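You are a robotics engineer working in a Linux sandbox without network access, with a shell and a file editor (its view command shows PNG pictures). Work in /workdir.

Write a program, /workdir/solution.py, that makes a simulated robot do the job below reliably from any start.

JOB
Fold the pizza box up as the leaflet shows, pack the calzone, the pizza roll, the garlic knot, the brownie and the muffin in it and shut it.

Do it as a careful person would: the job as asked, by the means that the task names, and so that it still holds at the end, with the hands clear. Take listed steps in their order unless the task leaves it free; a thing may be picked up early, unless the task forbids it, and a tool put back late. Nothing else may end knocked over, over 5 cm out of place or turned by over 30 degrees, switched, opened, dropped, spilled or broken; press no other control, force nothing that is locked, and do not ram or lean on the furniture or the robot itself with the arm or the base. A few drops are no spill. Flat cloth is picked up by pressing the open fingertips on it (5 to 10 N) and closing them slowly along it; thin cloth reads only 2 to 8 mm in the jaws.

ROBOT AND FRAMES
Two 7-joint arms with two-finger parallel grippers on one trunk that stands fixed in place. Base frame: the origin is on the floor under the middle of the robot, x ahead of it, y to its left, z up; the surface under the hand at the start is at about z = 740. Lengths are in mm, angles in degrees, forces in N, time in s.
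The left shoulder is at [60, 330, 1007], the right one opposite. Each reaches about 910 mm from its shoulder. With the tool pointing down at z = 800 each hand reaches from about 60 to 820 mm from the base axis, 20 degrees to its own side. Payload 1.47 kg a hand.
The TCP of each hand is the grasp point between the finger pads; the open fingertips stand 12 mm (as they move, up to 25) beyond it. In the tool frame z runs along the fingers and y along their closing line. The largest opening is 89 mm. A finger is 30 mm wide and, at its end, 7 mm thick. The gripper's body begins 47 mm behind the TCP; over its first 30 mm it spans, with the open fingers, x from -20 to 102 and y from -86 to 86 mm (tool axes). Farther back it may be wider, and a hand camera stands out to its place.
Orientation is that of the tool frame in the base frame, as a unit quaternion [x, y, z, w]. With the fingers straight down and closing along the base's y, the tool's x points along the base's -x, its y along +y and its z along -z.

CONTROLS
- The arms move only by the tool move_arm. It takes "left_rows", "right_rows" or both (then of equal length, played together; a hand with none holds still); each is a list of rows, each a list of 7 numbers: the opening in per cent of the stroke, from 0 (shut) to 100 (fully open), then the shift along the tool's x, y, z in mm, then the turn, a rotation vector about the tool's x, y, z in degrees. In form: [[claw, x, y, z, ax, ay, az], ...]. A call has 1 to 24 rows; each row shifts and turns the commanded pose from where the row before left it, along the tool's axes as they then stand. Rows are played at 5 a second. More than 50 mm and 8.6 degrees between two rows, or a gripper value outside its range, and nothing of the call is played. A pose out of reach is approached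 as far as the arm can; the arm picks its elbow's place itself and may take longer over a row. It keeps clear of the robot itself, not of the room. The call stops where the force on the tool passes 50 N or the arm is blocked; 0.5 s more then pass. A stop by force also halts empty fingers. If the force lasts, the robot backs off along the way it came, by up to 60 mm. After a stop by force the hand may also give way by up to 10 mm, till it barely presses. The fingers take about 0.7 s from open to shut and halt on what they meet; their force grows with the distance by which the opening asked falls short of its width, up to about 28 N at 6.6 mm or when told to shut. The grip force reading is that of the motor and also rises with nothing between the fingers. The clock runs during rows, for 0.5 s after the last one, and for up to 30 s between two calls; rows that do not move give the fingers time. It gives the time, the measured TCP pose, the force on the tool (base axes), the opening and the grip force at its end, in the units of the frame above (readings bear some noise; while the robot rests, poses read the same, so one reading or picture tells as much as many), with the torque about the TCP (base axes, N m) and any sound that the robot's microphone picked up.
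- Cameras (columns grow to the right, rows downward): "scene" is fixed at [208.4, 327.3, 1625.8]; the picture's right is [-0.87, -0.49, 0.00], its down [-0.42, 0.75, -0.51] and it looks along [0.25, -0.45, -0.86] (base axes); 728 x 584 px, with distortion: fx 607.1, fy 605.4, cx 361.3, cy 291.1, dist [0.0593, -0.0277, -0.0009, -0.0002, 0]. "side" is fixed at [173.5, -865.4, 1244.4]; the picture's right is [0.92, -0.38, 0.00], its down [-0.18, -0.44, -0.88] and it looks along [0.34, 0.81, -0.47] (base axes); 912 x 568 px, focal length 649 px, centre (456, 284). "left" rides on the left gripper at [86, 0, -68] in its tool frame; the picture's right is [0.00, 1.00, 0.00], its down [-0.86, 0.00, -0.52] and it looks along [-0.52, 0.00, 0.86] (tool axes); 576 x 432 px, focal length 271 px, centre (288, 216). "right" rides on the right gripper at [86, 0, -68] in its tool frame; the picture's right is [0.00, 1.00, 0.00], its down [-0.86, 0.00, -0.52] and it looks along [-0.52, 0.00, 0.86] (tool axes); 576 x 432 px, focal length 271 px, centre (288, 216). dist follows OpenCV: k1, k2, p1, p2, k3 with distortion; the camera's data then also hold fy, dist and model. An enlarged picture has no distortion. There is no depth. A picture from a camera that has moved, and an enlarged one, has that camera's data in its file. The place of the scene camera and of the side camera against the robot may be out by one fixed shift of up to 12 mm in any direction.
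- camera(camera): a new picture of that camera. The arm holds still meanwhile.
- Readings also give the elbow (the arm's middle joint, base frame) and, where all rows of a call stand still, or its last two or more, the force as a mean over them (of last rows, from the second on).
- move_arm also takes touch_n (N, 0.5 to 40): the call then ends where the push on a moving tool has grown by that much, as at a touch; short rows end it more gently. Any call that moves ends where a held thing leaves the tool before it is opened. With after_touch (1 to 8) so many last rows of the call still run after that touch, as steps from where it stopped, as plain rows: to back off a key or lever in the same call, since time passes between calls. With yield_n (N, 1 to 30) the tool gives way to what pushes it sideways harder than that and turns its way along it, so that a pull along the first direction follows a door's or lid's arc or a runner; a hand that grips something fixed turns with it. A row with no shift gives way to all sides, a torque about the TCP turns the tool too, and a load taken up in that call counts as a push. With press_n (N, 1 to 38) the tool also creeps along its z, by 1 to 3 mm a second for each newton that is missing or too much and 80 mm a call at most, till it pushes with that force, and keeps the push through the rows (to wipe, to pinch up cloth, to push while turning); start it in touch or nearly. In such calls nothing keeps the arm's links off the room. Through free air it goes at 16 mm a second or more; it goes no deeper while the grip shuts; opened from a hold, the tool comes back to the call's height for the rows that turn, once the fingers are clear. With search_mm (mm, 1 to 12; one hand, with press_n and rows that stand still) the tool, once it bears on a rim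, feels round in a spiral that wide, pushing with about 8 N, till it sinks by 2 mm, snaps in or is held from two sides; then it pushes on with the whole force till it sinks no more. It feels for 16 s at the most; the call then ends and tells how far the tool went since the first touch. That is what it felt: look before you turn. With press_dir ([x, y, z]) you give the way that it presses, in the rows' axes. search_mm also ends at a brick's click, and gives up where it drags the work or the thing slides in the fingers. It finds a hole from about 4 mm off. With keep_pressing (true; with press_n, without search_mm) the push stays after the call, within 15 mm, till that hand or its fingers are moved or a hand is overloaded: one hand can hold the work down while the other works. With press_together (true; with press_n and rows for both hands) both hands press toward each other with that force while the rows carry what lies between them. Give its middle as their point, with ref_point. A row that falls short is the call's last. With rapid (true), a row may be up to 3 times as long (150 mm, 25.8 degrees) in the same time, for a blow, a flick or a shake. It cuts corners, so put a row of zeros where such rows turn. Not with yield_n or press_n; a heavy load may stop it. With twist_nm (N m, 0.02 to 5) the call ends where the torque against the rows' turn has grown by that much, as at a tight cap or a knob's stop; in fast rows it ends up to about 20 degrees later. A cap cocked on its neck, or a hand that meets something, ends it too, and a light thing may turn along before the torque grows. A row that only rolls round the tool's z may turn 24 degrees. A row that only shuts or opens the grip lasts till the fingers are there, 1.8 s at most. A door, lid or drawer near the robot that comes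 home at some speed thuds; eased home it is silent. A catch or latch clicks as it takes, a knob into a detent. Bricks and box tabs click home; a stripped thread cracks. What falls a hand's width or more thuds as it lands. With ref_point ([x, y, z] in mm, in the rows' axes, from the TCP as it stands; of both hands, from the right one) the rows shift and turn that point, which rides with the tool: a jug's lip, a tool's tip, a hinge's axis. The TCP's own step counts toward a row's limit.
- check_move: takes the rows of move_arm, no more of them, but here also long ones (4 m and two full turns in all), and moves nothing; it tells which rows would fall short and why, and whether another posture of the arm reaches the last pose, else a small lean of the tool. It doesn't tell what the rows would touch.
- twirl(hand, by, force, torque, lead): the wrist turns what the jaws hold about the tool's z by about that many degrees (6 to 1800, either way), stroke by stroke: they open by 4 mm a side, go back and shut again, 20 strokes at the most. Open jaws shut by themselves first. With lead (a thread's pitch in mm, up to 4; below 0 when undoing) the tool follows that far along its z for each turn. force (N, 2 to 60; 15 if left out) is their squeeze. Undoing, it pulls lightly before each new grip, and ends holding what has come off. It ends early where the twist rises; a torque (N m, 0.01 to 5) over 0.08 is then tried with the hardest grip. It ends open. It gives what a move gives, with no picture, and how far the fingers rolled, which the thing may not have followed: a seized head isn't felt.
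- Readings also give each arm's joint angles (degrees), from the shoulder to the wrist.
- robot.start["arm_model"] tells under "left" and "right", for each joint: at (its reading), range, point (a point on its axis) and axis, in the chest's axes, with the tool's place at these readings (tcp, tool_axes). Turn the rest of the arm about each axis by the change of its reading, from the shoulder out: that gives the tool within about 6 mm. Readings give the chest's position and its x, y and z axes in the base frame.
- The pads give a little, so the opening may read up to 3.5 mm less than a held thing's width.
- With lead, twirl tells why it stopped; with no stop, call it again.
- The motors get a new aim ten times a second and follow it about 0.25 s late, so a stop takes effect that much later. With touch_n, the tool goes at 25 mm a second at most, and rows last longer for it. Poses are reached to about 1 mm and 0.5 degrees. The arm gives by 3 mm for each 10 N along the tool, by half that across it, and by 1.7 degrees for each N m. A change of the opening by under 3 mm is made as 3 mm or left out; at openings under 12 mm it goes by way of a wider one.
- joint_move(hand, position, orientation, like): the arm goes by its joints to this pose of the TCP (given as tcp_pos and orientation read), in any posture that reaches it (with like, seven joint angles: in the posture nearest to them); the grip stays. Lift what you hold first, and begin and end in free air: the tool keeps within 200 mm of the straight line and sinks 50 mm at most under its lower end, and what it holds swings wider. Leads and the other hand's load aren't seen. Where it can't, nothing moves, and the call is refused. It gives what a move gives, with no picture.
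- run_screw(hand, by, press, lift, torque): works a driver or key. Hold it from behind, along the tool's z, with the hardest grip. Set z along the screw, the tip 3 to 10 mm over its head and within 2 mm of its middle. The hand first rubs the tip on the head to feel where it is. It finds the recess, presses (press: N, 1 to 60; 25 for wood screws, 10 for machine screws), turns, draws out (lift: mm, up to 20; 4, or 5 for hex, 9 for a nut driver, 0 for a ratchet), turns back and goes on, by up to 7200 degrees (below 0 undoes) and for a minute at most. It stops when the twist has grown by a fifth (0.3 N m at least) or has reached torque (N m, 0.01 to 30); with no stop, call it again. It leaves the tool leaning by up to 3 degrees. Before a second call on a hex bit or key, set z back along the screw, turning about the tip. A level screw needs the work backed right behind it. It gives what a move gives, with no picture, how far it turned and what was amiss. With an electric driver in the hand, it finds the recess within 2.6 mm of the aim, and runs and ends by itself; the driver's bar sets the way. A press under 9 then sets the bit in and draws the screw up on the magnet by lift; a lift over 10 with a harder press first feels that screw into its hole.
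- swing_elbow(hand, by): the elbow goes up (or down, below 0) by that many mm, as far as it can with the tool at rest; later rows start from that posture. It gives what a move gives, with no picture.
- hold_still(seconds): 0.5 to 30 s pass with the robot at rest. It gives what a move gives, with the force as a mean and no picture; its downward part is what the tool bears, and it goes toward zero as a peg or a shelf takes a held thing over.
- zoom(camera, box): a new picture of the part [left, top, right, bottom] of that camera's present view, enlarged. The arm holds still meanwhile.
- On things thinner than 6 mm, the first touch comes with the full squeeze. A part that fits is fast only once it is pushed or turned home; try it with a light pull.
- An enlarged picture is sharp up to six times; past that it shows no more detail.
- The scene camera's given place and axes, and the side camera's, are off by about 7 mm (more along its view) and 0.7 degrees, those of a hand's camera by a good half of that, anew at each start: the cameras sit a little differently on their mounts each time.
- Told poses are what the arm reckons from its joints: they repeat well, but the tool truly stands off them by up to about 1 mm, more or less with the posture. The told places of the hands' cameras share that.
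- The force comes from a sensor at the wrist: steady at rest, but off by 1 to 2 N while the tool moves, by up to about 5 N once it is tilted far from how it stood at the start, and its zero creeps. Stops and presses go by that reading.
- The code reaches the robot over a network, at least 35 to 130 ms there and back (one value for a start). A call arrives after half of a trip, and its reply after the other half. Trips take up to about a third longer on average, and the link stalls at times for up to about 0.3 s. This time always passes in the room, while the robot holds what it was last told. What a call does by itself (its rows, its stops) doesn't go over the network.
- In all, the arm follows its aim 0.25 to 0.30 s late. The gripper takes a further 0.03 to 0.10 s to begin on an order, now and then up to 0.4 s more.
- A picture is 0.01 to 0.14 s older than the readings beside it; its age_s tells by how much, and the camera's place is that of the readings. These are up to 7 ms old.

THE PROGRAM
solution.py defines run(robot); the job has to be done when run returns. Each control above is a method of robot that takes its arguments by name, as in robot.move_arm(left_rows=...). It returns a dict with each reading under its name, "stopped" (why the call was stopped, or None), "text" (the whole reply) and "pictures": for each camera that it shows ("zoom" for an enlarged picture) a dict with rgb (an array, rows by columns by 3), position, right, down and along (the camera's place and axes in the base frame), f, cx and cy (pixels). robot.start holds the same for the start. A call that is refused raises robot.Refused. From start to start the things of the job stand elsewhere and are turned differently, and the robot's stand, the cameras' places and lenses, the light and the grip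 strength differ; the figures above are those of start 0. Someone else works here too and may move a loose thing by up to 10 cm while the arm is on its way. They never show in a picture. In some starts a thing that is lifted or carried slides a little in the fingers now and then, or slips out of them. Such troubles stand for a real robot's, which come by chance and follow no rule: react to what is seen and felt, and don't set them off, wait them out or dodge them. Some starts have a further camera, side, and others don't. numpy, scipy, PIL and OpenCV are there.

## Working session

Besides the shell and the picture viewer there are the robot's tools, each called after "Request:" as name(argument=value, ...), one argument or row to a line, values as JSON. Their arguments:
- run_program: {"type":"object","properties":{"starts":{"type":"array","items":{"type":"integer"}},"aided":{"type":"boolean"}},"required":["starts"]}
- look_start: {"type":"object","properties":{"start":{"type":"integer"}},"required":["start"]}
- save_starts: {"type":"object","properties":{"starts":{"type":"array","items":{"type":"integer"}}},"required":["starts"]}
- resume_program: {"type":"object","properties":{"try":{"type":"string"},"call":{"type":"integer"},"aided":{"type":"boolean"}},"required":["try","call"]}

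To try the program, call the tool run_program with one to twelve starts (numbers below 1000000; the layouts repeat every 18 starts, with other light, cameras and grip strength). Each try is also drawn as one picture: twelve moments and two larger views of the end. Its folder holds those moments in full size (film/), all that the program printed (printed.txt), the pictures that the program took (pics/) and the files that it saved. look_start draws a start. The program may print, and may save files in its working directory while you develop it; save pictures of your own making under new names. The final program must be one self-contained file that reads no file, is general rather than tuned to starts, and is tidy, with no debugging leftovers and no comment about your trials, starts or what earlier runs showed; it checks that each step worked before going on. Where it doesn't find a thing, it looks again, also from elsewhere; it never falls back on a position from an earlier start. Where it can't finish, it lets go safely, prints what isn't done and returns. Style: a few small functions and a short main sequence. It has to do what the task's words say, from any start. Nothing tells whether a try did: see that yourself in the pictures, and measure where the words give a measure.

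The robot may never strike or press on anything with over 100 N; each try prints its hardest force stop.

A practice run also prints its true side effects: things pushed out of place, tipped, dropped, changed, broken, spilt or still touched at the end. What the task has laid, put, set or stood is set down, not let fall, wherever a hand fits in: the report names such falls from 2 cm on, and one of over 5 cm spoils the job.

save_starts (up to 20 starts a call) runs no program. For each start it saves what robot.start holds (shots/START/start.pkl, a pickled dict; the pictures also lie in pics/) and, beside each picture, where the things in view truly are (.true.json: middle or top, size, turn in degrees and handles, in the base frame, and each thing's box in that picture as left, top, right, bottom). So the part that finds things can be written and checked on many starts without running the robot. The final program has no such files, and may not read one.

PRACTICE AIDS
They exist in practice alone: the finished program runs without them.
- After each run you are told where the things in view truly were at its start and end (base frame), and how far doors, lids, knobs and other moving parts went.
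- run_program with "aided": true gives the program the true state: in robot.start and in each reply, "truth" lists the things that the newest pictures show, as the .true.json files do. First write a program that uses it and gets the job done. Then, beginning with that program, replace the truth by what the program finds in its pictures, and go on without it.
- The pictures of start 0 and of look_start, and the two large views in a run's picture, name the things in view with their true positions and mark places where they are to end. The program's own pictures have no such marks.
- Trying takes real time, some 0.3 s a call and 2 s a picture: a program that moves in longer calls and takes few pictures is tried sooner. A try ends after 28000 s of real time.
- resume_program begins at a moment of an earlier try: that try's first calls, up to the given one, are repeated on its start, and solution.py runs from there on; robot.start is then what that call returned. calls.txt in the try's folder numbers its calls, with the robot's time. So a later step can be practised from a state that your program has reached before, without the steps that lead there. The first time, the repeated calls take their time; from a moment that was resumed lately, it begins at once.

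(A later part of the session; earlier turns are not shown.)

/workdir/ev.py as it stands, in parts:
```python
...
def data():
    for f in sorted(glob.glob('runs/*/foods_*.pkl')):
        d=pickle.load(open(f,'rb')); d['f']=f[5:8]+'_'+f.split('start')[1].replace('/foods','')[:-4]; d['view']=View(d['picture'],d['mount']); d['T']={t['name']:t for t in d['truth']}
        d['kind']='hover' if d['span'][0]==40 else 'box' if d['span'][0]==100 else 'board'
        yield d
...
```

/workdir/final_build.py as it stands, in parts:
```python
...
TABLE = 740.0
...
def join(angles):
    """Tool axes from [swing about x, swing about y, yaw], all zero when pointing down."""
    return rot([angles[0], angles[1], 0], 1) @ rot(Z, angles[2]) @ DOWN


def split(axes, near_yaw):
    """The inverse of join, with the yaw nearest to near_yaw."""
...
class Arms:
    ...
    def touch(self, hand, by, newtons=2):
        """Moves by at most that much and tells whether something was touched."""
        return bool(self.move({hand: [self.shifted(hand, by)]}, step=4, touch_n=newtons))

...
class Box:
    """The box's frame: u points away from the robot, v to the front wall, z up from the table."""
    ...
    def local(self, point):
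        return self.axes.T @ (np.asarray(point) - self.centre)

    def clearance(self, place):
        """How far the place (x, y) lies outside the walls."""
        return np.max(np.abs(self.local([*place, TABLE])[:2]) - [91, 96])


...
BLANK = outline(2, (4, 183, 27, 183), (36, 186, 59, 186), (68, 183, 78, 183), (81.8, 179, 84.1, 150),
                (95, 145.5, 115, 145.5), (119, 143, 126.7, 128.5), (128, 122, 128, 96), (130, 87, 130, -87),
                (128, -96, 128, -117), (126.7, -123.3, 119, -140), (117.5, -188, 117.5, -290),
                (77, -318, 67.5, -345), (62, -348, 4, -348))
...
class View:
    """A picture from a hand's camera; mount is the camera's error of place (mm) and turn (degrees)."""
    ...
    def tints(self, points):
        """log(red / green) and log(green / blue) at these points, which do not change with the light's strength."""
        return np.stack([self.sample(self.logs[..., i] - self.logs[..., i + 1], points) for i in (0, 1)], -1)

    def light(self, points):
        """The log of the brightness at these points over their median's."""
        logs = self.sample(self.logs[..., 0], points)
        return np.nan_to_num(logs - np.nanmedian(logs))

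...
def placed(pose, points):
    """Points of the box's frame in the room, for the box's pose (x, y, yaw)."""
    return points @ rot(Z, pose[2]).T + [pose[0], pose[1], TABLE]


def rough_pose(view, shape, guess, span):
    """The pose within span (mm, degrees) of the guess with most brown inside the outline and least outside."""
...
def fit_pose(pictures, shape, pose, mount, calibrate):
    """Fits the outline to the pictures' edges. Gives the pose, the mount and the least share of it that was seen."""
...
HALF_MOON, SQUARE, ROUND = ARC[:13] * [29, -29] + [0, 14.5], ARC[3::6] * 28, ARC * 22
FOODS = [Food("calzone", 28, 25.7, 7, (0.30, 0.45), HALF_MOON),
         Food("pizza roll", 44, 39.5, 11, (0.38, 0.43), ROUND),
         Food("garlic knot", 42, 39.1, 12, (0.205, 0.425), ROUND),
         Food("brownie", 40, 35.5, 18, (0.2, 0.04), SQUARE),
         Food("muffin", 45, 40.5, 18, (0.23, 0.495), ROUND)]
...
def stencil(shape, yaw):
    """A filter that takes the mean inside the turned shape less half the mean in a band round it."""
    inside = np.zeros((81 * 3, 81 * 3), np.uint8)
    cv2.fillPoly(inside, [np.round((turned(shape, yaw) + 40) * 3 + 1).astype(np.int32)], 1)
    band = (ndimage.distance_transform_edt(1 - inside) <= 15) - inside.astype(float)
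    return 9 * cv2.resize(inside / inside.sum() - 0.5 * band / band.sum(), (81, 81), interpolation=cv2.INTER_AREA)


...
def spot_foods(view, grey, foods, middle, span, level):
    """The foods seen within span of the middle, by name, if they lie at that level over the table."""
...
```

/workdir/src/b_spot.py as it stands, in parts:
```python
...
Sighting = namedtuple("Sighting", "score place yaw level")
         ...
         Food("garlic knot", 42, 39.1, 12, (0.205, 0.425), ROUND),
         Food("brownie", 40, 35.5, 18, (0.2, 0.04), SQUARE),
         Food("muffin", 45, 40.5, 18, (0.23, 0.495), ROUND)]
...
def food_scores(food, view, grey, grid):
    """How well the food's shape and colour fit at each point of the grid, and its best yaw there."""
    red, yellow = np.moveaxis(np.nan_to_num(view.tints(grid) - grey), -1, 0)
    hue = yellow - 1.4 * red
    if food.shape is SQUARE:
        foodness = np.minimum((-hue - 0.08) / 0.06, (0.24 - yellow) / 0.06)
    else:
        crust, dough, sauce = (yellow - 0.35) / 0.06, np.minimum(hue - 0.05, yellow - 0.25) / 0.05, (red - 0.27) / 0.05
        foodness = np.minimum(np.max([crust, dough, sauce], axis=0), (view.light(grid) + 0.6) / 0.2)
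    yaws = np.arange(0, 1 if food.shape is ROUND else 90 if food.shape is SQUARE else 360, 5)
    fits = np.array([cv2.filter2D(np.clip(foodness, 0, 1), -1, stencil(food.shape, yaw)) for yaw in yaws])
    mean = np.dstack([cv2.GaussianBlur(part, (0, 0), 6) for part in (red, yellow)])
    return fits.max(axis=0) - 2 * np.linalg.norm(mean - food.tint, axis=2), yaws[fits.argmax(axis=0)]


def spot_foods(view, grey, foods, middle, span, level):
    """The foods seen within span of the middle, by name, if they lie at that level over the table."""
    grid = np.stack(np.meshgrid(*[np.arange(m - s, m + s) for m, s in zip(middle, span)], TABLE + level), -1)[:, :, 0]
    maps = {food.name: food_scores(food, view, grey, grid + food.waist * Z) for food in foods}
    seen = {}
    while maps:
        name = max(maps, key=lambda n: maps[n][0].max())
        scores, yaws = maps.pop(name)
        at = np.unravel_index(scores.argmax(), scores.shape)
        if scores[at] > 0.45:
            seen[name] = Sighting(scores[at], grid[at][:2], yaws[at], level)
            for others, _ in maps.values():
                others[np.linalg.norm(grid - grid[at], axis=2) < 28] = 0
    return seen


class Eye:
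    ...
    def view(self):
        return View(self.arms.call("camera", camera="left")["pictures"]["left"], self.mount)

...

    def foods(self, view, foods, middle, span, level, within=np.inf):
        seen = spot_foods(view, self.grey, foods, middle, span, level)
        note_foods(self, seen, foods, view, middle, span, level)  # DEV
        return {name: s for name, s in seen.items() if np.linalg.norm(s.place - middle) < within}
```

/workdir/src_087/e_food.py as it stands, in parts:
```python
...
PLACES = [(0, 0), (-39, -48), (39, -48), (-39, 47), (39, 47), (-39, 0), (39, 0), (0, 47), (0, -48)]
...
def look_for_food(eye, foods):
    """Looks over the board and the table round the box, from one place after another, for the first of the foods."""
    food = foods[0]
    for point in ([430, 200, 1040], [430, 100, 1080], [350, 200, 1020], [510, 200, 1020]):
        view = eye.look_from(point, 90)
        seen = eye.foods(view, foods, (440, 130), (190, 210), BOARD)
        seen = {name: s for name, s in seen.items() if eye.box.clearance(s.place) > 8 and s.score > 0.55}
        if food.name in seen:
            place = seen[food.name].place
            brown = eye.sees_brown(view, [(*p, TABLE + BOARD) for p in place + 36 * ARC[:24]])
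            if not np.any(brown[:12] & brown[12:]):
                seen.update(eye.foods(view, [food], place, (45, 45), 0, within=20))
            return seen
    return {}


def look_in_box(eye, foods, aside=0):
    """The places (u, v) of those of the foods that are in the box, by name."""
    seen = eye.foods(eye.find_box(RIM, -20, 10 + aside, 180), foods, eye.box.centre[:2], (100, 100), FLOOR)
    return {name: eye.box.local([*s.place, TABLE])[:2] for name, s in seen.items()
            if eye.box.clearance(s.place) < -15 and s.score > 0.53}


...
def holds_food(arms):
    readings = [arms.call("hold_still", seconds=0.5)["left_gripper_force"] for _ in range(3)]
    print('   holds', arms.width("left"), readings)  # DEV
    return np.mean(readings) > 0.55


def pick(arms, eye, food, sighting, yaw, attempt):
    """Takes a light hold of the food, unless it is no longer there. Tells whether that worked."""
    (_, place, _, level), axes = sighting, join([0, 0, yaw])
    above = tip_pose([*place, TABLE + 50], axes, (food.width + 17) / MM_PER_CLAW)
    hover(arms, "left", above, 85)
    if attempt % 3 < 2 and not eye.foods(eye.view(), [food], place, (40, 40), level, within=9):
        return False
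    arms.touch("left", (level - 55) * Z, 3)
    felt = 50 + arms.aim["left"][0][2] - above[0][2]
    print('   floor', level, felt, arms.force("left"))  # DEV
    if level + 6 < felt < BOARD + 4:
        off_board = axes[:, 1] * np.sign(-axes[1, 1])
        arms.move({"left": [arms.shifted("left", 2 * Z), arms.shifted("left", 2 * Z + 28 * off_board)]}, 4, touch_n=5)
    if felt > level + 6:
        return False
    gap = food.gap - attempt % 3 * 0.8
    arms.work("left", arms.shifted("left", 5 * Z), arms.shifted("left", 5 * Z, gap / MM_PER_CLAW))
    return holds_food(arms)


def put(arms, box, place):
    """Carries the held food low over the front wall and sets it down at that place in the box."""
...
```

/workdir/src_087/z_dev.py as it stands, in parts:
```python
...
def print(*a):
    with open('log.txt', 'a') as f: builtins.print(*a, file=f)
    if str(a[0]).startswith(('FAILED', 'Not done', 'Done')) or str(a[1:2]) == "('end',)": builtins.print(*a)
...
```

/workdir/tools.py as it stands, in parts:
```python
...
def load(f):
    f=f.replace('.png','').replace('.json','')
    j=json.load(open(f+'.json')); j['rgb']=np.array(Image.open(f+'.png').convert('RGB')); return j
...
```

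View /workdir/v/a.png

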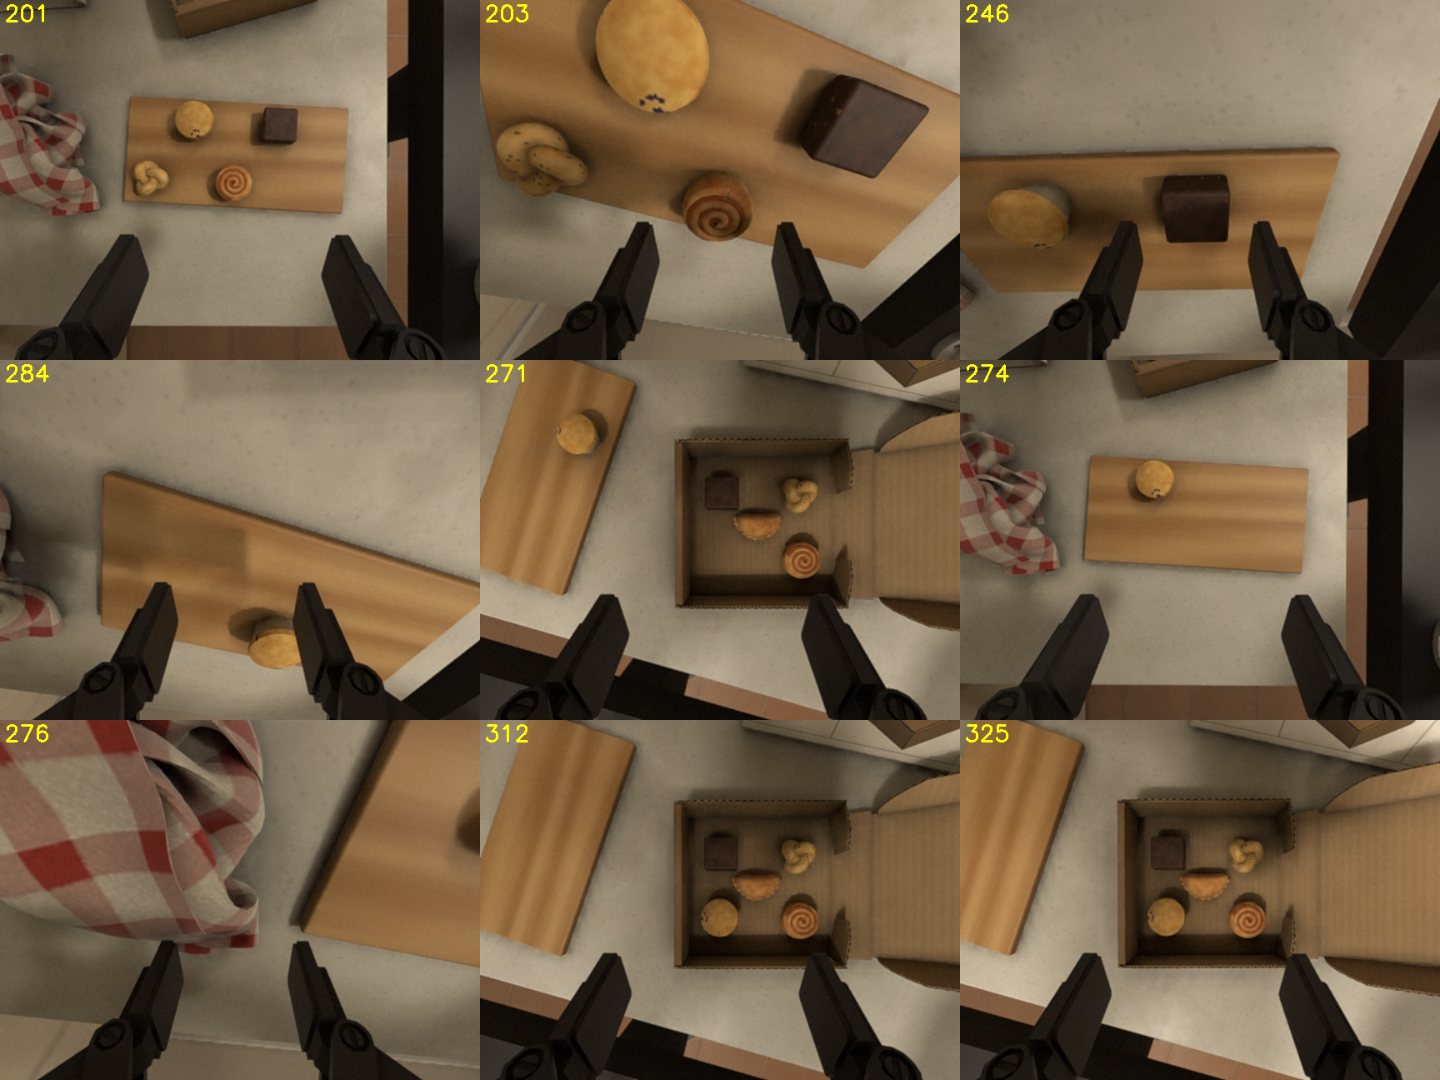

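```bash
cd /workdir; cat ev2.py; find runs -name 'foods_*.pkl' | cut -d/ -f2 | sort | uniq -c | tr '\n' ' '; cat src/e_food.py | sed -n 8,113p | grep -n DEV; nproc
```

```text
exec(open('/workdir/ev.py').read())
D=list(data())
def maps(d,food):
    grid = np.stack(np.meshgrid(*[np.arange(m - s, m + s) for m, s in zip(d['middle'], d['span'])], TABLE + d['level']), -1)[:, :, 0]
    v=d['view']; p=grid+food.waist*Z
    light=v.sample(np.log(cv2.GaussianBlur(v.picture['rgb'][...,0].astype(np.float32),(0,0),1.0)+4),p)
    return grid,np.nan_to_num(v.tints(p)-d['grey']),np.nan_to_num(light-np.nanmedian(light))
M=[(d,f,*maps(d,f)) for d in D for f in FOODS if f.name in d['foods']]
ST={}
def scores(food,tints,light,dark,sauce,wt):
    red, yellow = np.moveaxis(tints, -1, 0); hue = yellow - 1.4 * red
    if food.shape is SQUARE: foodness = np.minimum((-hue - 0.08) / 0.06, (0.24 - yellow) / 0.06)
    else:
        foodness = np.max([(yellow - 0.35) / 0.06, np.minimum((hue - 0.05) / 0.05, (yellow - 0.25) / 0.05),(red-sauce)/0.05],0)
        foodness=np.minimum(foodness,(light+dark)/0.2)
    yaws = np.arange(0, 1 if food.shape is ROUND else 90 if food.shape is SQUARE else 360, 15)
    if food.name not in ST: ST[food.name]=[stencil(food.shape,y) for y in yaws]
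    fits = np.array([cv2.filter2D(np.clip(foodness, 0, 1), -1, s) for s in ST[food.name]])
    mean = np.dstack([cv2.GaussianBlur(part, (0, 0), 6) for part in (red, yellow)])
    return fits.max(axis=0) - wt * np.linalg.norm(mean - food.tint, axis=2)
def ev(*a):
    R={}
    for d,f,grid,t,l in M:
        s=scores(f,t,l,*a); near=np.zeros(s.shape,bool); other=near.copy()
        for n,T in d['T'].items():
            if n in [x.name for x in FOODS]:
                dist=np.linalg.norm(grid[...,:2]-T['centre'][:2],axis=2)
                if n==f.name: near=dist<20
                else: other|=dist<28
        r=R.setdefault((f.name[-4:],d['kind']),[[],[],[],[]])
        if near.sum()>900 and not (d['f'].startswith('075_57') and f.name=='calzone' and d['T']['calzone']['centre'][1]<100):
            at=np.unravel_index(np.where(near,s,-9).argmax(),s.shape); r[0].append(s[at]); r[1].append(np.linalg.norm(grid[at][:2]-d['T'][f.name]['centre'][:2]))
        r[2].append(np.where(near|other,-9,s).max()); r[3].append(np.where(other&~near,s,-9).max())
    print(a)
    for k in ('board','hover','box'):
        print('  ',k,' | '.join('%s %.2f e%.0f f%.2f o%.2f'%(n,min(r[0]),max(r[1]),max(r[2]),max(max(r[3]),0)) for (n,kk),r in R.items() if kk==k))
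if __name__=='__main__':
  for a in ((9,9,2),(0.5,9,2),(0.5,0.3,2),(0.7,0.3,2),(0.35,0.3,2),(0.5,0.27,2)): ev(*a)
     12 066_start22      14 072_start49      15 075_start19      12 075_start23      14 075_start54      15 075_start57      18 079_start19      23 079_start20      18 079_start24      16 079_start28      24 079_start44      20 079_start57      28 080_start27      24 080_start32      16 080_start33      16 080_start34      22 080_start35      16 080_start36      18 080_start41      20 080_start42      23 080_start43      20 080_start46      18 080_start47      20 084_start43      39 088_start193      20 088_start201      20 088_start203 43:    print('   holds', arms.width("left"), readings)  # DEV
56:    print('   floor', level, felt, arms.force("left"))  # DEV
74:    print('   carried', arms.width("left"), arms.now["left_gripper_force"], arms.force("left"))  # DEV
2
```

```bash
cd /workdir && cat ev.py | head -30; cat runs/087_start201/pics/231_left.json | head -c 600; ls runs/087_start201/pics | grep png | tr '\n' ' '; grep -c camera runs/087_start201/calls.txt
```

```text
import sys,glob,pickle
exec(''.join(open('src/'+f).read() for f in ('a_rig.py','b_see.py','b_spot.py')))
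np.set_printoptions(precision=2,suppress=True,linewidth=200)
def data():
    for f in sorted(glob.glob('runs/*/foods_*.pkl')):
        d=pickle.load(open(f,'rb')); d['f']=f[5:8]+'_'+f.split('start')[1].replace('/foods','')[:-4]; d['view']=View(d['picture'],d['mount']); d['T']={t['name']:t for t in d['truth']}
        d['kind']='hover' if d['span'][0]==40 else 'box' if d['span'][0]==100 else 'board'
        yield d
def crop(d,c,z,n=45):
    grid=np.stack(np.meshgrid(np.arange(c[0]-n,c[0]+n,.5),np.arange(c[1]-n,c[1]+n,.5),z),-1)[:,:,0]
    return np.nan_to_num(np.dstack([d['view'].sample(d['picture']['rgb'][...,i].astype(float),grid) for i in range(3)])).astype(np.uint8)
{"position": [430.7, 199.6, 1040.5], "right": [-1.0, -0.0038, -0.0005], "down": [-0.0038, 1.0, 0.0026], "along": [0.0005, 0.0026, -1.0], "f": 270.8, "cx": 288.0, "cy": 216.0, "age_s": 0.04}000_left.png 000_right.png 000_scene.png 000_side.png 005_left.png 009_left.png 012_left.png 019_left.png 046_left.png 096_left.png 115_left.png 169_left.png 210_left.png 213_left.png 215_left.png 228_left.png 231_left.png 233_left.png 245_left.png 248_left.png 250_left.png 262_left.png 266_left.png 268_left.png 271_left.png 273_left.png 276_left.png 278_left.png 290_left.png 294_left.png 296_left.png 299_left.png 301_left.png 313_left.png 315_left.png 31
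```

```bash
cd /workdir && cat > mkset.py <<'EOF'
"""labels the pack pictures of final runs like the dev .pkl files"""
exec(open('/workdir/ev.py').read())
import tools,os
def pic(f):
    p=tools.load(f)
    return {k:(np.array(v) if isinstance(v,list) else v) for k,v in p.items()}
for run in sys.argv[1:]:
  for d in sorted(glob.glob(f'runs/{run}_start*')):
    fs=sorted(glob.glob(d+'/pics/*_left.png'))[1:]; P=[pic(f) for f in fs]
    views=[View(p,np.zeros(6)) for p in P[:3]]
    pose=rough_pose(views[1],BLANK,np.array([430,-130,0]),(160,45))
    pose,mount,share=fit_pose(P[:3],BLANK,pose,np.zeros(6),True)
    grey=np.nanmedian(views[1].tints(placed(pose,BLANK[:,0]+20*BLANK[:,1])),axis=0)
    kind=lambda p:'hover' if p['position'][2]<900 else 'board' if p['position'][1]>90 else 'box'
    first=next(i for i,p in enumerate(P) if i>3 and kind(p)=='board')
    items=[(f,p,kind(p)) for f,p in zip(fs[first-1:],P[first-1:])]
    boxes=[it for it in items if it[2]=='box']
    last=spot_foods(View(boxes[-1][1],mount),grey,FOODS,(445,-105),(100,100),3)
    inbox={}; onboard={}; n=0
    for f,p,k in items:
        v=View(p,mount)
        if k=='board':
            onboard={nm:s.place for nm,s in spot_foods(v,grey,[x for x in FOODS if x.name not in inbox],(440,130),(190,210),12).items() if s.score>.6}
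            middle,span,level=(440,130),(190,210),12; foods=[x.name for x in FOODS]
        elif k=='hover':
            tcp=p['position']-np.column_stack([p['right'],p['down'],p['along']])@np.array([[0,1,0],[-.857,0,-.515],[-.515,0,.857]])@[86,0,-68]
            nm=min(onboard,key=lambda x:np.linalg.norm(onboard[x]-tcp[:2])); middle,span,level,foods=onboard[nm],(40,40),12,[nm]; taken=nm
        else:
            if onboard:
                s=spot_foods(v,grey,[x for x in FOODS if x.name==taken or x.name in inbox],(445,-105),(100,100),3)
                if taken in s and taken in last and np.linalg.norm(s[taken].place-last[taken].place)<35: inbox[taken]=s[taken].place; onboard.pop(taken,0)
                inbox.update({k2:s[k2].place for k2 in inbox if k2 in s})
            middle,span,level=(445,-105),(100,100),3; foods=[x.name for x in FOODS]
        truth=[dict(name=nm,centre=[*pl,0]) for nm,pl in {**onboard,**inbox}.items()]
        pickle.dump(dict(picture=p,mount=mount,grey=grey,box=np.array([445,-105,16.]),truth=truth,foods=foods,middle=middle,span=span,level=level),open(d+'/foods_%s.pkl'%os.path.basename(f)[:3],'wb'))
    print(d[5:],''.join(k[0]+k[2] +' ' for _,_,k in items),len(inbox),grey)
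EOF
time python3 mkset.py 085 087
```

```text
085_start180 bx ba hv bx ba hv bx ba hv ba hv bx ba hv bx ba hv bx bx  5 [0.1  0.17]
085_start181 bx ba hv bx ba hv bx ba hv bx ba hv ba hv bx ba bx ba hv bx bx  5 [0.09 0.18]
085_start182 bx ba hv bx ba hv bx ba hv bx ba hv ba hv bx ba bx ba hv bx bx  5 [0.1  0.19]
085_start183 bx ba hv bx ba hv bx ba hv bx ba hv ba hv bx ba bx ba hv bx ba hv bx ba hv ba hv bx bx  5 [0.08 0.19]
085_start184 bx ba hv bx ba hv bx ba hv bx ba hv bx ba hv bx bx  5 [0.03 0.09]
085_start185 bx ba hv bx ba hv bx ba hv bx ba hv bx ba hv ba hv bx ba bx ba hv bx bx  5 [0.02 0.14]
085_start186 bx ba hv bx ba hv ba hv bx ba bx ba hv bx ba hv ba hv bx ba bx ba hv bx bx  5 [0.07 0.14]
085_start187 bx ba hv bx ba hv bx ba hv bx ba hv bx ba hv bx bx  5 [0.04 0.14]
085_start188 bx ba hv bx ba hv bx ba hv bx ba hv bx ba hv ba hv bx bx  5 [0.   0.09]
085_start189 bx ba hv bx ba hv ba hv bx ba bx ba hv bx ba hv ba hv bx ba bx ba hv bx bx  5 [0.09 0.15]
085_start190 bx ba hv bx ba hv bx ba hv bx ba hv bx ba hv bx bx  5 [0.04 0.14]
085_start191 bx ba hv ba hv bx ba bx ba hv bx ba hv ba hv bx ba bx ba hv bx ba hv ba hv bx ba bx ba hv bx ba hv bx bx  5 [0.08 0.15]
087_start192 bx ba hv bx ba hv ba hv bx ba bx ba hv ba hv bx ba hv ba hv bx ba bx ba hv bx bx  5 [0.11 0.15]
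087_start193 bx ba hv bx ba hv bx ba hv bx ba hv ba hv bx ba bx ba hv bx bx  5 [0.09 0.18]
087_start194 bx ba hv bx ba hv ba hv bx ba hv bx ba hv ba hv bx ba bx ba hv bx bx  5 [0.06 0.17]
087_start195 bx ba hv bx ba hv bx ba hv bx ba hv ba hv bx ba bx ba hv bx bx  5 [0.05 0.15]
087_start196 bx ba hv bx ba hv bx ba hv bx ba hv bx ba hv bx bx  5 [0.03 0.12]
087_start197 bx ba hv bx ba hv bx ba hv bx ba hv ba hv bx ba bx ba hv bx ba hv bx bx  5 [0.09 0.16]
087_start198 bx ba hv bx ba hv bx ba hv bx ba hv bx ba hv bx bx  5 [0.03 0.13]
087_start199 bx ba hv bx ba hv bx ba hv bx ba hv ba hv bx ba bx ba hv bx bx  5 [0.08 0.18]
087_start200 bx ba hv bx ba hv ba hv bx ba bx ba hv ba hv bx ba hv ba hv bx ba bx ba hv bx bx  5 [0.08 0.15]
087_start201 bx ba hv bx ba hv bx ba hv bx ba hv ba hv bx ba bx ba hv ba hv bx bx  5 [0.04 0.11]
087_start202 bx ba hv bx ba hv bx ba hv bx ba hv ba hv bx ba bx ba hv bx bx  5 [0.06 0.1 ]
087_start203 bx ba hv bx ba hv bx ba hv bx ba hv bx ba hv bx bx  5 [0.06 0.08]
real	5m11.171s
user	5m3.698s
sys	0m6.746s
```

```bash
cd /workdir && cat > ev3.py <<'EOF'
exec(open('/workdir/ev.py').read())
import os
def build():
    M=[]
    for d in data():
        if d['span'][0]==45: continue
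        for f in FOODS:
            if f.name not in d['foods'] or (d['kind']!='hover' and f.name!='brownie'): continue
            grid=np.stack(np.meshgrid(*[np.arange(m-s,m+s) for m,s in zip(d['middle'],d['span'])],TABLE+d['level']),-1)[:,:,0]
            p=grid+f.waist*Z; v=d['view']
            M.append(dict(f=d['f'],kind=d['kind'],food=f.name,origin=grid[0,0,:2],t=np.nan_to_num(v.tints(p)-d['grey']).astype(np.float16),l=v.light(p).astype(np.float16),
              T={n:np.array(t['centre'][:2],float) for n,t in d['T'].items() if n in [x.name for x in FOODS]},middle=np.array(d['middle']),box=d['box']))
    return M
if not os.path.exists('v/set.pkl'): pickle.dump(build(),open('v/set.pkl','wb'))
M=pickle.load(open('v/set.pkl','rb')); F={f.name:f for f in FOODS}
if __name__=='__main__':
    R={}
    for m in M:
        c=m['middle'] if m['kind']=='hover' else m['T'].get(m['food'])
        if c is None: continue
        if m['kind']=='hover' and m['food'] in m['T'] and np.linalg.norm(m['T'][m['food']]-c)>8: continue
        i,j=np.round(c-m['origin']).astype(int)[::-1]
        if not(15<i<m['l'].shape[0]-15 and 15<j<m['l'].shape[1]-15): continue
        s=np.s_[i-9:i+10,j-9:j+10]; r,y=m['t'][s].astype(float).mean((0,1))
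        R.setdefault((m['food'],m['kind']),[]).append((r,y,y-1.4*r,m['l'][s].astype(float).mean()))
    for k,v in sorted(R.items()):
        print(k,len(v),*[n+str(np.percentile(np.array(v)[:,i],[0,5,50,95,100])) for i,n in enumerate(('r','y','hue','l'))])
EOF
time python3 ev3.py
```

```text
('brownie', 'board') 317 r[0.   0.16 0.18 0.22 0.22] y[0.   0.01 0.02 0.06 0.07] hue[-0.25 -0.25 -0.23 -0.21  0.  ] l[-0.76 -0.7  -0.63 -0.57  0.  ]
('brownie', 'box') 124 r[0.2  0.2  0.25 0.3  0.31] y[0.04 0.04 0.1  0.15 0.17] hue[-0.29 -0.28 -0.25 -0.23 -0.23] l[-0.49 -0.44 -0.32 -0.23 -0.17]
('brownie', 'hover') 80 r[0.1  0.11 0.31 0.35 0.38] y[-0.03 -0.02  0.17  0.25  0.27] hue[-0.31 -0.28 -0.26 -0.17 -0.16] l[-1.37 -1.26 -1.   -0.5  -0.16]
('calzone', 'hover') 62 r[0.17 0.32 0.33 0.34 0.34] y[0.21 0.46 0.48 0.51 0.54] hue[-0.03  0.    0.02  0.04  0.06] l[-0.33 -0.19 -0.13  0.03  0.05]
('garlic knot', 'hover') 53 r[0.21 0.21 0.23 0.25 0.25] y[0.32 0.44 0.48 0.52 0.55] hue[0.02 0.14 0.16 0.18 0.19] l[-0.45 -0.39 -0.18 -0.06 -0.02]
('muffin', 'hover') 52 r[0.17 0.23 0.24 0.26 0.27] y[0.34 0.43 0.5  0.59 0.6 ] hue[0.01 0.14 0.17 0.23 0.24] l[-0.33 -0.26 -0.03  0.07  0.1 ]
('pizza roll', 'hover') 60 r[0.21 0.4  0.44 0.47 0.51] y[0.33 0.39 0.52 0.66 0.7 ] hue[-0.18 -0.17 -0.09  0.    0.04] l[-0.55 -0.53 -0.27 -0.1  -0.07]
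real	0m39.398s
user	0m31.101s
sys	0m7.461s
```

```bash
cd /workdir && cat > ev4.py <<'EOF'
exec(open('/workdir/ev3.py').read().split("if __name__")[0])
ST={}
def scores(food,tints,light,foodness,tint):
    red, yellow = np.moveaxis(tints.astype(np.float32), -1, 0); light=light.astype(np.float32)
    yaws = np.arange(0, 1 if food.shape is ROUND else 90 if food.shape is SQUARE else 360, 15)
    if food.name not in ST: ST[food.name]=[stencil(food.shape,y) for y in yaws]
    fn=np.clip(foodness(food,red,yellow,yellow-1.4*red,light),0,1)
    fits = np.array([cv2.filter2D(fn, -1, s) for s in ST[food.name]])
    mean = np.dstack([cv2.GaussianBlur(part, (0, 0), 6) for part in (red, yellow)])
    return fits.max(axis=0) - 2 * np.linalg.norm(mean - (tint if food.shape is SQUARE else food.tint), axis=2)
def old(food,red,yellow,hue,light,dark=0.6):
    if food.shape is SQUARE: return np.minimum((-hue - 0.08) / 0.06, (0.24 - yellow) / 0.06)
    crust, dough, sauce = (yellow - 0.35) / 0.06, np.minimum(hue - 0.05, yellow - 0.25) / 0.05, (red - 0.27) / 0.05
    return np.minimum(np.max([crust, dough, sauce], axis=0), (light + dark) / 0.2)
def ev(tag,foodness,tint,kinds=('board','box','hover'),foods=F):
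    R={}
    for m in M:
        if m['kind'] not in kinds or m['food'] not in foods: continue
        f=F[m['food']]; s=scores(f,m['t'],m['l'],foodness,tint)
        g=np.dstack(np.meshgrid(np.arange(s.shape[1]),np.arange(s.shape[0])))+m['origin']
        near=np.zeros(s.shape,bool); other=near.copy()
        T=dict(m['T'])
        if m['kind']=='hover' and f.name not in T: continue
        for n,c in T.items():
            dist=np.linalg.norm(g-c,axis=2)
            if n==f.name: near=dist<22
            other|=dist<(28 if n!=f.name else 38)
        if m['kind']=='board':
            b=Box(m['box'],m['box'][2]); L=(np.dstack([g,np.full(s.shape,TABLE)])-b.centre)@b.axes; other|=(abs(L[...,0])<99)&(abs(L[...,1])<104)
            if f.name in T and b.clearance(T[f.name])<8: near[:]=False
        if m['kind']=='box':
            b=Box(m['box'],m['box'][2]); L=(np.dstack([g,np.full(s.shape,TABLE)])-b.centre)@b.axes; other|=(abs(L[...,0])>76)|(abs(L[...,1])>81)
        r=R.setdefault((m['kind'],f.name[-4:]),[[],[],[]])
        if near.sum()>1400:
            at=np.unravel_index(np.where(near,s,-9).argmax(),s.shape); r[0].append((s[at],m['f'])); r[1].append((np.linalg.norm(g[at]-T[f.name]),m['f']))
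        if f.name in T or m['kind']!='hover': r[2].append((np.where(other,-9,s).max(),m['f']))
    print(tag)
    for k,r in sorted(R.items()):
        lo=sorted(r[0]); hi=sorted(r[2])[::-1]; e=sorted(r[1])[::-1]
        print('  ',*k,'true',np.array([x[0] for x in lo[:4]]),'med %.2f'%lo[len(lo)//2][0],lo[0][1],'err',np.array([x[0] for x in e[:3]]).round(),'false',np.array([x[0] for x in hi[:4]]),hi[0][1])
if __name__=='__main__':
    ev('old',old,(0.2,0.04))
    def new(food,red,yellow,hue,light):
        if food.shape is SQUARE: return np.min([(0.19-abs(hue+0.27))/0.06,(0.36-yellow)/0.06,-light/0.15],axis=0)
        return old(food,red,yellow,hue,light,0.8)
    ev('new',new,(0.24,0.09))
EOF
time python3 ev4.py
```

```text
old
   board wnie true [0.61 0.62 0.62 0.64] med 0.83 085_183_306 err [4. 3. 3.] false [0.6 0.6 0.6 0.6] 085_186_229
   box wnie true [0.43 0.46 0.47 0.52] med 0.74 088_193_271 err [3. 3. 3.] false [-0.08 -0.18 -0.23 -0.24] 087_202_293
   hover ffin true [-0.12 -0.02  0.48  0.62] med 0.82 085_188_283 err [22. 21. 12.] false [0.34 0.3  0.3  0.29] 079_44_278
   hover knot true [0.12 0.28 0.29 0.41] med 0.59 085_180_249 err [22. 14.  8.] false [0.5  0.23 0.22 0.21] 085_180_249
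   hover roll true [-0.04  0.12  0.12  0.13] med 0.55 087_194_232 err [22. 22. 21.] false [0.37 0.27 0.21 0.18] 079_44_209
   hover wnie true [-0.15 -0.14 -0.09 -0.06] med 0.36 087_192_291 err [14. 13. 13.] false [ 0.72  0.51 -0.12 -0.16] 088_193_276
   hover zone true [0.45 0.52 0.54 0.54] med 0.75 075_57_240 err [22. 10.  7.] false [0.4  0.09 0.07 0.05] 085_191_213
new
   board wnie true [0.65 0.65 0.65 0.66] med 0.73 080_34_199 err [8. 7. 6.] false [0.35 0.33 0.33 0.33] 079_57_209
   box wnie true [0.63 0.64 0.71 0.71] med 0.82 075_19_267 err [3. 3. 3.] false [0.14 0.07 0.05 0.05] 087_201_315
   hover ffin true [-0.12 -0.02  0.5   0.59] med 0.84 085_188_283 err [22. 22. 14.] false [0.35 0.32 0.31 0.3 ] 080_27_305
   hover knot true [0.12 0.38 0.4  0.44] med 0.58 085_180_249 err [22. 10.  8.] false [0.55 0.31 0.31 0.31] 085_180_249
   hover roll true [-0.04  0.21  0.28  0.29] med 0.59 087_194_232 err [22. 21.  7.] false [0.37 0.3  0.21 0.21] 079_44_209
   hover wnie true [0.36 0.4  0.41 0.41] med 0.67 087_192_286 err [15. 15. 14.] false [ 0.21  0.19 -0.12 -0.16] 088_193_276
   hover zone true [0.54 0.62 0.62 0.63] med 0.80 075_57_240 err [22.  7.  7.] false [0.47 0.1  0.09 0.09] 085_191_213
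real	2m19.481s
user	2m13.909s
sys	0m5.552s
```

```bash
cd /workdir && cat > ev5.py <<'EOF'
exec(open('/workdir/ev4.py').read().split("if __name__=='__main__':\n    ev(")[0])
M=[m for i,m in enumerate(M) if m['food']=='brownie' and (m['kind']!='board' or i%3==0 or m['f'] in('080_34_199','085_186_229'))]
for tag,fn,t in [
 ('A y.30',lambda f,r,y,h,l:np.min([(0.19-abs(h+0.27))/0.06,(0.30-y)/0.06,-l/0.15],axis=0),(0.22,0.06)),
 ('B hue.12',lambda f,r,y,h,l:np.min([(0.15-abs(h+0.27))/0.05,-l/0.15],axis=0),(0.22,0.06)),
 ('C hue.10 y.33',lambda f,r,y,h,l:np.min([(-h-0.10)/0.06,(0.33-y)/0.06,-l/0.15],axis=0),(0.22,0.06)),
 ('D y rel',lambda f,r,y,h,l:np.min([(-h-0.08)/0.06,(0.2-0.12*l-y)/0.06,-l/0.15],axis=0),(0.22,0.06)),
 ]: ev(tag,fn,t)
EOF
time python3 ev5.py
```

```text
A y.30
   board wnie true [0.71 0.72 0.73 0.73] med 0.80 085_183_328 err [5. 3. 3.] false [0.33 0.33 0.32 0.32] 087_193_277
   box wnie true [0.6  0.63 0.64 0.65] med 0.81 088_193_271 err [4. 3. 3.] false [-0.01 -0.07 -0.09 -0.1 ] 087_201_315
   hover wnie true [0.1  0.15 0.19 0.25] med 0.56 087_192_286 err [11. 10. 10.] false [ 0.25  0.25 -0.14 -0.16] 079_20_267
B hue.12
   board wnie true [0.69 0.71 0.72 0.73] med 0.78 087_202_215 err [7. 4. 4.] false [0.3  0.3  0.29 0.29] 087_193_284
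   box wnie true [0.6  0.61 0.62 0.64] med 0.78 088_193_271 err [3. 3. 3.] false [ 0.04 -0.03 -0.03 -0.04] 087_201_315
   hover wnie true [0.26 0.27 0.3  0.33] med 0.59 087_192_291 err [13. 13. 13.] false [ 0.22  0.21 -0.16 -0.19] 079_20_267
C hue.10 y.33
   board wnie true [0.72 0.73 0.74 0.74] med 0.79 087_202_215 err [5. 4. 4.] false [0.47 0.46 0.46 0.45] 085_183_328
   box wnie true [0.6  0.63 0.63 0.64] med 0.80 088_193_271 err [4. 3. 3.] false [ 0.01 -0.02 -0.04 -0.06] 087_201_315
   hover wnie true [0.19 0.26 0.27 0.32] med 0.58 087_192_286 err [13. 13. 12.] false [ 0.47  0.42 -0.17 -0.18] 079_20_267
D y rel
   board wnie true [0.72 0.73 0.73 0.73] med 0.80 080_34_199 err [6. 4. 4.] false [0.48 0.48 0.48 0.47] 087_193_284
   box wnie true [0.53 0.56 0.57 0.61] med 0.80 088_193_271 err [4. 3. 3.] false [ 0.06  0.01 -0.01 -0.01] 087_201_315
   hover wnie true [0.26 0.3  0.32 0.33] med 0.59 087_192_286 err [13. 13. 13.] false [ 0.47  0.44 -0.13 -0.14] 079_20_267
real	1m49.863s
user	1m47.488s
sys	0m2.406s
```

```bash
cd /workdir && cat > ev6.py <<'EOF'
exec(open('/workdir/ev4.py').read().split("if __name__=='__main__':\n    ev(")[0])
H=[m for m in M if m['kind']=='hover']; M=[]
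for i,d in enumerate(data()):
    if d['span'][0]==45 or d['kind']=='hover' or i%(9 if d['kind']=='board' else 2): continue
    for f in FOODS:
        if f.name not in d['foods'] or f.name=='brownie': continue
        if d['f'][:3] in('085','087') and False: continue
        grid=np.stack(np.meshgrid(*[np.arange(m-s,m+s) for m,s in zip(d['middle'],d['span'])],TABLE+d['level']),-1)[:,:,0]
        p=grid+f.waist*Z; v=d['view']
        M.append(dict(f=d['f'],kind=d['kind'],food=f.name,origin=grid[0,0,:2],t=np.nan_to_num(v.tints(p)-d['grey']).astype(np.float16),l=v.light(p).astype(np.float16),
              T={n:np.array(t['centre'][:2],float) for n,t in d['T'].items() if n in [x.name for x in FOODS]},middle=np.array(d['middle']),box=d['box']))
for dark in (0.6,0.8):
    ev(dark,lambda f,r,y,h,l:old(f,r,y,h,l,dark),None)
M=H
ev('hover',lambda f,r,y,h,l:np.min([(0.19-abs(h+0.27))/0.06,(0.32-y)/0.06,-l/0.15],axis=0) if f.shape is SQUARE else old(f,r,y,h,l,0.7),(0.22,0.07))
EOF
time python3 ev6.py
```

```text
0.6
   board ffin true [0.73 0.75 0.75 0.75] med 0.83 087_192_245 err [4. 2. 2.] false [0.18 0.18 0.16 0.14] 080_27_227
   board knot true [0.66 0.66 0.67 0.69] med 0.72 087_192_245 err [6. 5. 4.] false [0.29 0.28 0.28 0.27] 087_197_318
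   board roll true [0.75 0.77 0.77 0.81] med 0.83 087_200_244 err [1. 1. 1.] false [0.14 0.13 0.13 0.12] 080_27_227
   board zone true [0.61 0.68 0.68 0.79] med 0.82 080_43_241 err [3. 3. 3.] false [0.4  0.39 0.39 0.38] 087_197_318
   box ffin true [0.77 0.78 0.78 0.78] med 0.84 080_42_271 err [4. 2. 2.] false [0.21 0.2  0.19 0.19] 087_194_311
   box knot true [0.57 0.57 0.57 0.6 ] med 0.71 088_193_254 err [3. 3. 3.] false [0.22 0.22 0.18 0.17] 087_201_262
   box roll true [0.65 0.71 0.71 0.72] med 0.79 075_19_279 err [4. 3. 3.] false [0.2  0.19 0.18 0.18] 087_203_294
   box zone true [0.77 0.78 0.78 0.79] med 0.87 087_203_294 err [3. 3. 3.] false [0.33 0.33 0.33 0.33] 085_182_307
0.8
   board ffin true [0.69 0.7  0.71 0.71] med 0.80 087_192_245 err [4. 3. 2.] false [0.18 0.17 0.16 0.16] 087_197_318
   board knot true [0.66 0.66 0.66 0.67] med 0.73 080_27_227 err [8. 6. 4.] false [0.29 0.29 0.28 0.28] 087_197_318
   board roll true [0.68 0.7  0.74 0.74] med 0.83 080_27_227 err [2. 1. 1.] false [0.23 0.21 0.21 0.2 ] 087_192_245
   board zone true [0.65 0.74 0.75 0.81] med 0.82 080_43_241 err [3. 3. 3.] false [0.49 0.49 0.49 0.49] 085_186_304
   box ffin true [0.72 0.74 0.74 0.74] med 0.81 085_182_307 err [4. 2. 2.] false [0.35 0.34 0.34 0.34] 085_182_307
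   box knot true [0.58 0.58 0.59 0.61] med 0.72 088_193_254 err [4. 3. 3.] false [0.29 0.28 0.28 0.27] 087_198_295
   box roll true [0.64 0.69 0.71 0.71] med 0.77 075_19_279 err [6. 5. 5.] false [0.35 0.34 0.33 0.33] 080_42_271
   box zone true [0.72 0.73 0.74 0.74] med 0.84 087_203_294 err [3. 3. 3.] false [0.52 0.5  0.5  0.5 ] 080_42_271
hover
   hover ffin true [-0.12 -0.02  0.49  0.62] med 0.84 085_188_283 err [22. 21. 14.] false [0.32 0.31 0.31 0.3 ] 079_44_278
   hover knot true [0.12 0.33 0.36 0.44] med 0.59 085_180_249 err [22.  9.  8.] false [0.53 0.27 0.26 0.25] 085_180_249
   hover roll true [-0.04  0.18  0.19  0.21] med 0.58 087_194_232 err [22. 21.  5.] false [0.37 0.29 0.2  0.19] 079_44_209
   hover wnie true [0.19 0.25 0.28 0.31] med 0.59 087_192_286 err [12. 10. 10.] false [ 0.23  0.23 -0.13 -0.14] 088_193_276
   hover zone true [0.49 0.59 0.6  0.6 ] med 0.79 075_57_240 err [22.  7.  7.] false [0.45 0.09 0.08 0.06] 085_191_213
real	1m42.029s
user	1m37.269s
sys	0m3.709s
```

```bash
cd /workdir && python3 - <<'EOF'
def sub(f, a, b, n=1):
    s=open(f).read()
    assert s.count(a)==n, (f,a,s.count(a))
    open(f,'w').write(s.replace(a,b))
b='src/b_spot.py'; e='src/e_food.py'
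sub(b,'18, (0.2, 0.04), SQUARE','18, (0.22, 0.07), SQUARE')
sub(b,'''    hue = yellow - 1.4 * red
''','''    hue, light = yellow - 1.4 * red, view.light(grid)
''')
sub(b,'np.minimum((-hue - 0.08) / 0.06, (0.24 - yellow) / 0.06)','np.min([(0.19 - np.abs(hue + 0.27)) / 0.06, (0.32 - yellow) / 0.06, -light / 0.15], axis=0)')
sub(b,'(view.light(grid) + 0.6) / 0.2','(light + 0.6) / 0.2')
sub(b,'''def spot_foods(view, grey, foods, middle, span, level):
    """The foods seen within span of the middle, by name, if they lie at that level over the table."""''','''def spot_foods(view, grey, foods, middle, span, level, least):
    """The foods that score over least within span of the middle, by name, if they lie at that level over the table."""''')
sub(b,'if scores[at] > 0.45:','if scores[at] > least:')
sub(b,'''level, within=np.inf):
        seen = spot_foods(view, self.grey, foods, middle, span, level)''','''level, within=np.inf, least=0.5):
        seen = spot_foods(view, self.grey, foods, middle, span, level, least)''')
sub(e,' > 8 and s.score > 0.55}',' > 8}')
sub(e,'''    return {name: eye.box.local([*s.place, TABLE])[:2] for name, s in seen.items()
            if eye.box.clearance(s.place) < -15 and s.score > 0.53}''','''    return {name: eye.box.local([*s.place, TABLE])[:2] for name, s in seen.items() if eye.box.clearance(s.place) < -15}''')
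sub(e,'level, within=9):','level, within=13, least=0.15):')
EOF
grep -n "Sighting\|\.score\|_, place, \|(_, place" src/*.py; sed -n '/^def put/,$p' src/e_food.py
```

```text
src/b_spot.py:6:Sighting = namedtuple("Sighting", "score place yaw level")
src/b_spot.py:53:            seen[name] = Sighting(scores[at], grid[at][:2], yaws[at], level)
src/e_food.py:39:    _, place, yaw, _ = seen[food.name]
src/e_food.py:55:    (_, place, _, level), axes = sighting, join([0, 0, yaw])
src/z_dev.py:49:        if s: out.append('%s %.2f %s%s' % (f.name[-4:], s.score, np.round(s.place - t['centre'][:2]) if t else ('at', s.place), ' %d' % ((s.yaw - t['yaw'] + 45) % 90 - 45) if t and f.shape is not ROUND else ''))
def put(arms, box, place):
    """Carries the held food low over the front wall and sets it down at that place in the box."""
    (position, held, claw), axes = arms.aim["left"], join([0, 0, box.yaw + 90])
    (u, v, _), height = box.local(position), 50 if box.clearance(position[:2]) > 50 else 58
    way = [(u, v, height), (u, min(v, 170), height), (place[0], 150, height), (place[0], 130, 58), (place[0], 47, 58),
           (place[0], max(place[1], 25), 37), (*place, 37)]
    arms.move({"left": [tip_pose(box.at(*way[0]), held, claw), *[tip_pose(box.at(*p), axes, claw) for p in way]]}, 20)
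    print('   carried', arms.width("left"), arms.now["left_gripper_force"], arms.force("left"))  # DEV
    arms.touch("left", -31 * Z, 3)


def pack_first(arms, eye, waiting, packed):
    """Tries to add the first waiting food to the packed ones, whose places it brings up to date."""
    food = waiting[0]
    for attempt in range(4):
        seen, held = look_for_food(eye, waiting), False
        if food.name in seen:
            yaw, room = best_grip(eye.box, food, seen)
            if room < 2 and len(waiting) > 1:
                return
            held = pick(arms, eye, food, seen[food.name], yaw, attempt)
        if held:
            put(arms, eye.box, max(PLACES, key=lambda p: min([58] + [np.hypot(*(p - q)) for q in packed.values()])))
        arms.work("left", arms.shifted("left", claw=max(arms.aim["left"][2], (food.width + 6) / MM_PER_CLAW)))
        if held or not seen or attempt:
            inside = look_in_box(eye, [f for f in FOODS if f is food or f.name in packed], attempt % 3 * 20)
            if len(inside) > len(packed):
                return packed.update(inside)


def pack(arms, eye):
    """Packs the foods in their order; one that cannot be taken now waits for the others."""
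    arms.work("left", on_front(eye.box, 30))
    waiting, packed = FOODS, look_in_box(eye, [])
    for _ in range(12):
        pack_first(arms, eye, waiting, packed)
        waiting = [food for food in waiting[1:] + waiting[:1] if food.name not in packed]
        if not waiting:
            return
    raise Failed("not in the box: " + ", ".join(food.name for food in waiting))
```

```bash
cd /workdir && python3 - <<'EOF'
def sub(f, a, b, n=1):
    s=open(f).read()
    assert s.count(a)==n, (f,a,s.count(a))
    open(f,'w').write(s.replace(a,b))
b='src/b_spot.py'; e='src/e_food.py'
sub(b,'"score place yaw level"','"place yaw level"')
sub(b,'''Sighting(scores[at], grid[at][:2], yaws[at], level)
''','''Sighting(grid[at][:2], yaws[at], level)
            SCORES[name] = scores[at]  # DEV
''')
sub(b,'Sighting = namedtuple','SCORES = {}  # DEV\nSighting = namedtuple')
sub('src/z_dev.py','s.score','SCORES[f.name]')
sub(e,'_, place, yaw, _ = seen[food.name]','place, yaw, _ = seen[food.name]')
sub(e,'(_, place, _, level), axes','(place, _, level), axes')
sub(e,'''    """Carries the held food low over the front wall and sets it down at that place in the box."""''','''    """Carries the held food low over the front wall and sets it down at that place. Tells whether it came along."""''')
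sub(e,'''    arms.touch("left", -31 * Z, 3)
''','''    arms.touch("left", -31 * Z, 3)
    return holds_food(arms)
''')
sub(e,'''    food = waiting[0]
    for attempt in range(4):
        seen, held = look_for_food(eye, waiting), False
''','''    food = waiting[0]
    place = max(PLACES, key=lambda p: min([58] + [np.hypot(*np.subtract(p, q)) for q in packed.values()]))
    for attempt in range(4):
        seen, picked = look_for_food(eye, waiting), False
''')
sub(e,'''            held = pick(arms, eye, food, seen[food.name], yaw, attempt)
        if held:
            put(arms, eye.box, max(PLACES, key=lambda p: min([58] + [np.hypot(*(p - q)) for q in packed.values()])))
''','''            picked = pick(arms, eye, food, seen[food.name], yaw, attempt)
        set_down = picked and put(arms, eye.box, place)
''')
sub(e,'if held or not seen or attempt:','if picked or not seen or attempt:')
sub(e,'''            if len(inside) > len(packed):
                return packed.update(inside)''','''            if set_down or len(inside) > len(packed):
                return packed.update({food.name: place, **inside})''')
EOF
./final.py; python3 -c "import solution"; ./mk.py pack 88 --nopics
```

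```text
1058 lines; long: []
resume 088_start193 179
resume 088_start201 179
resume 088_start203 180
```

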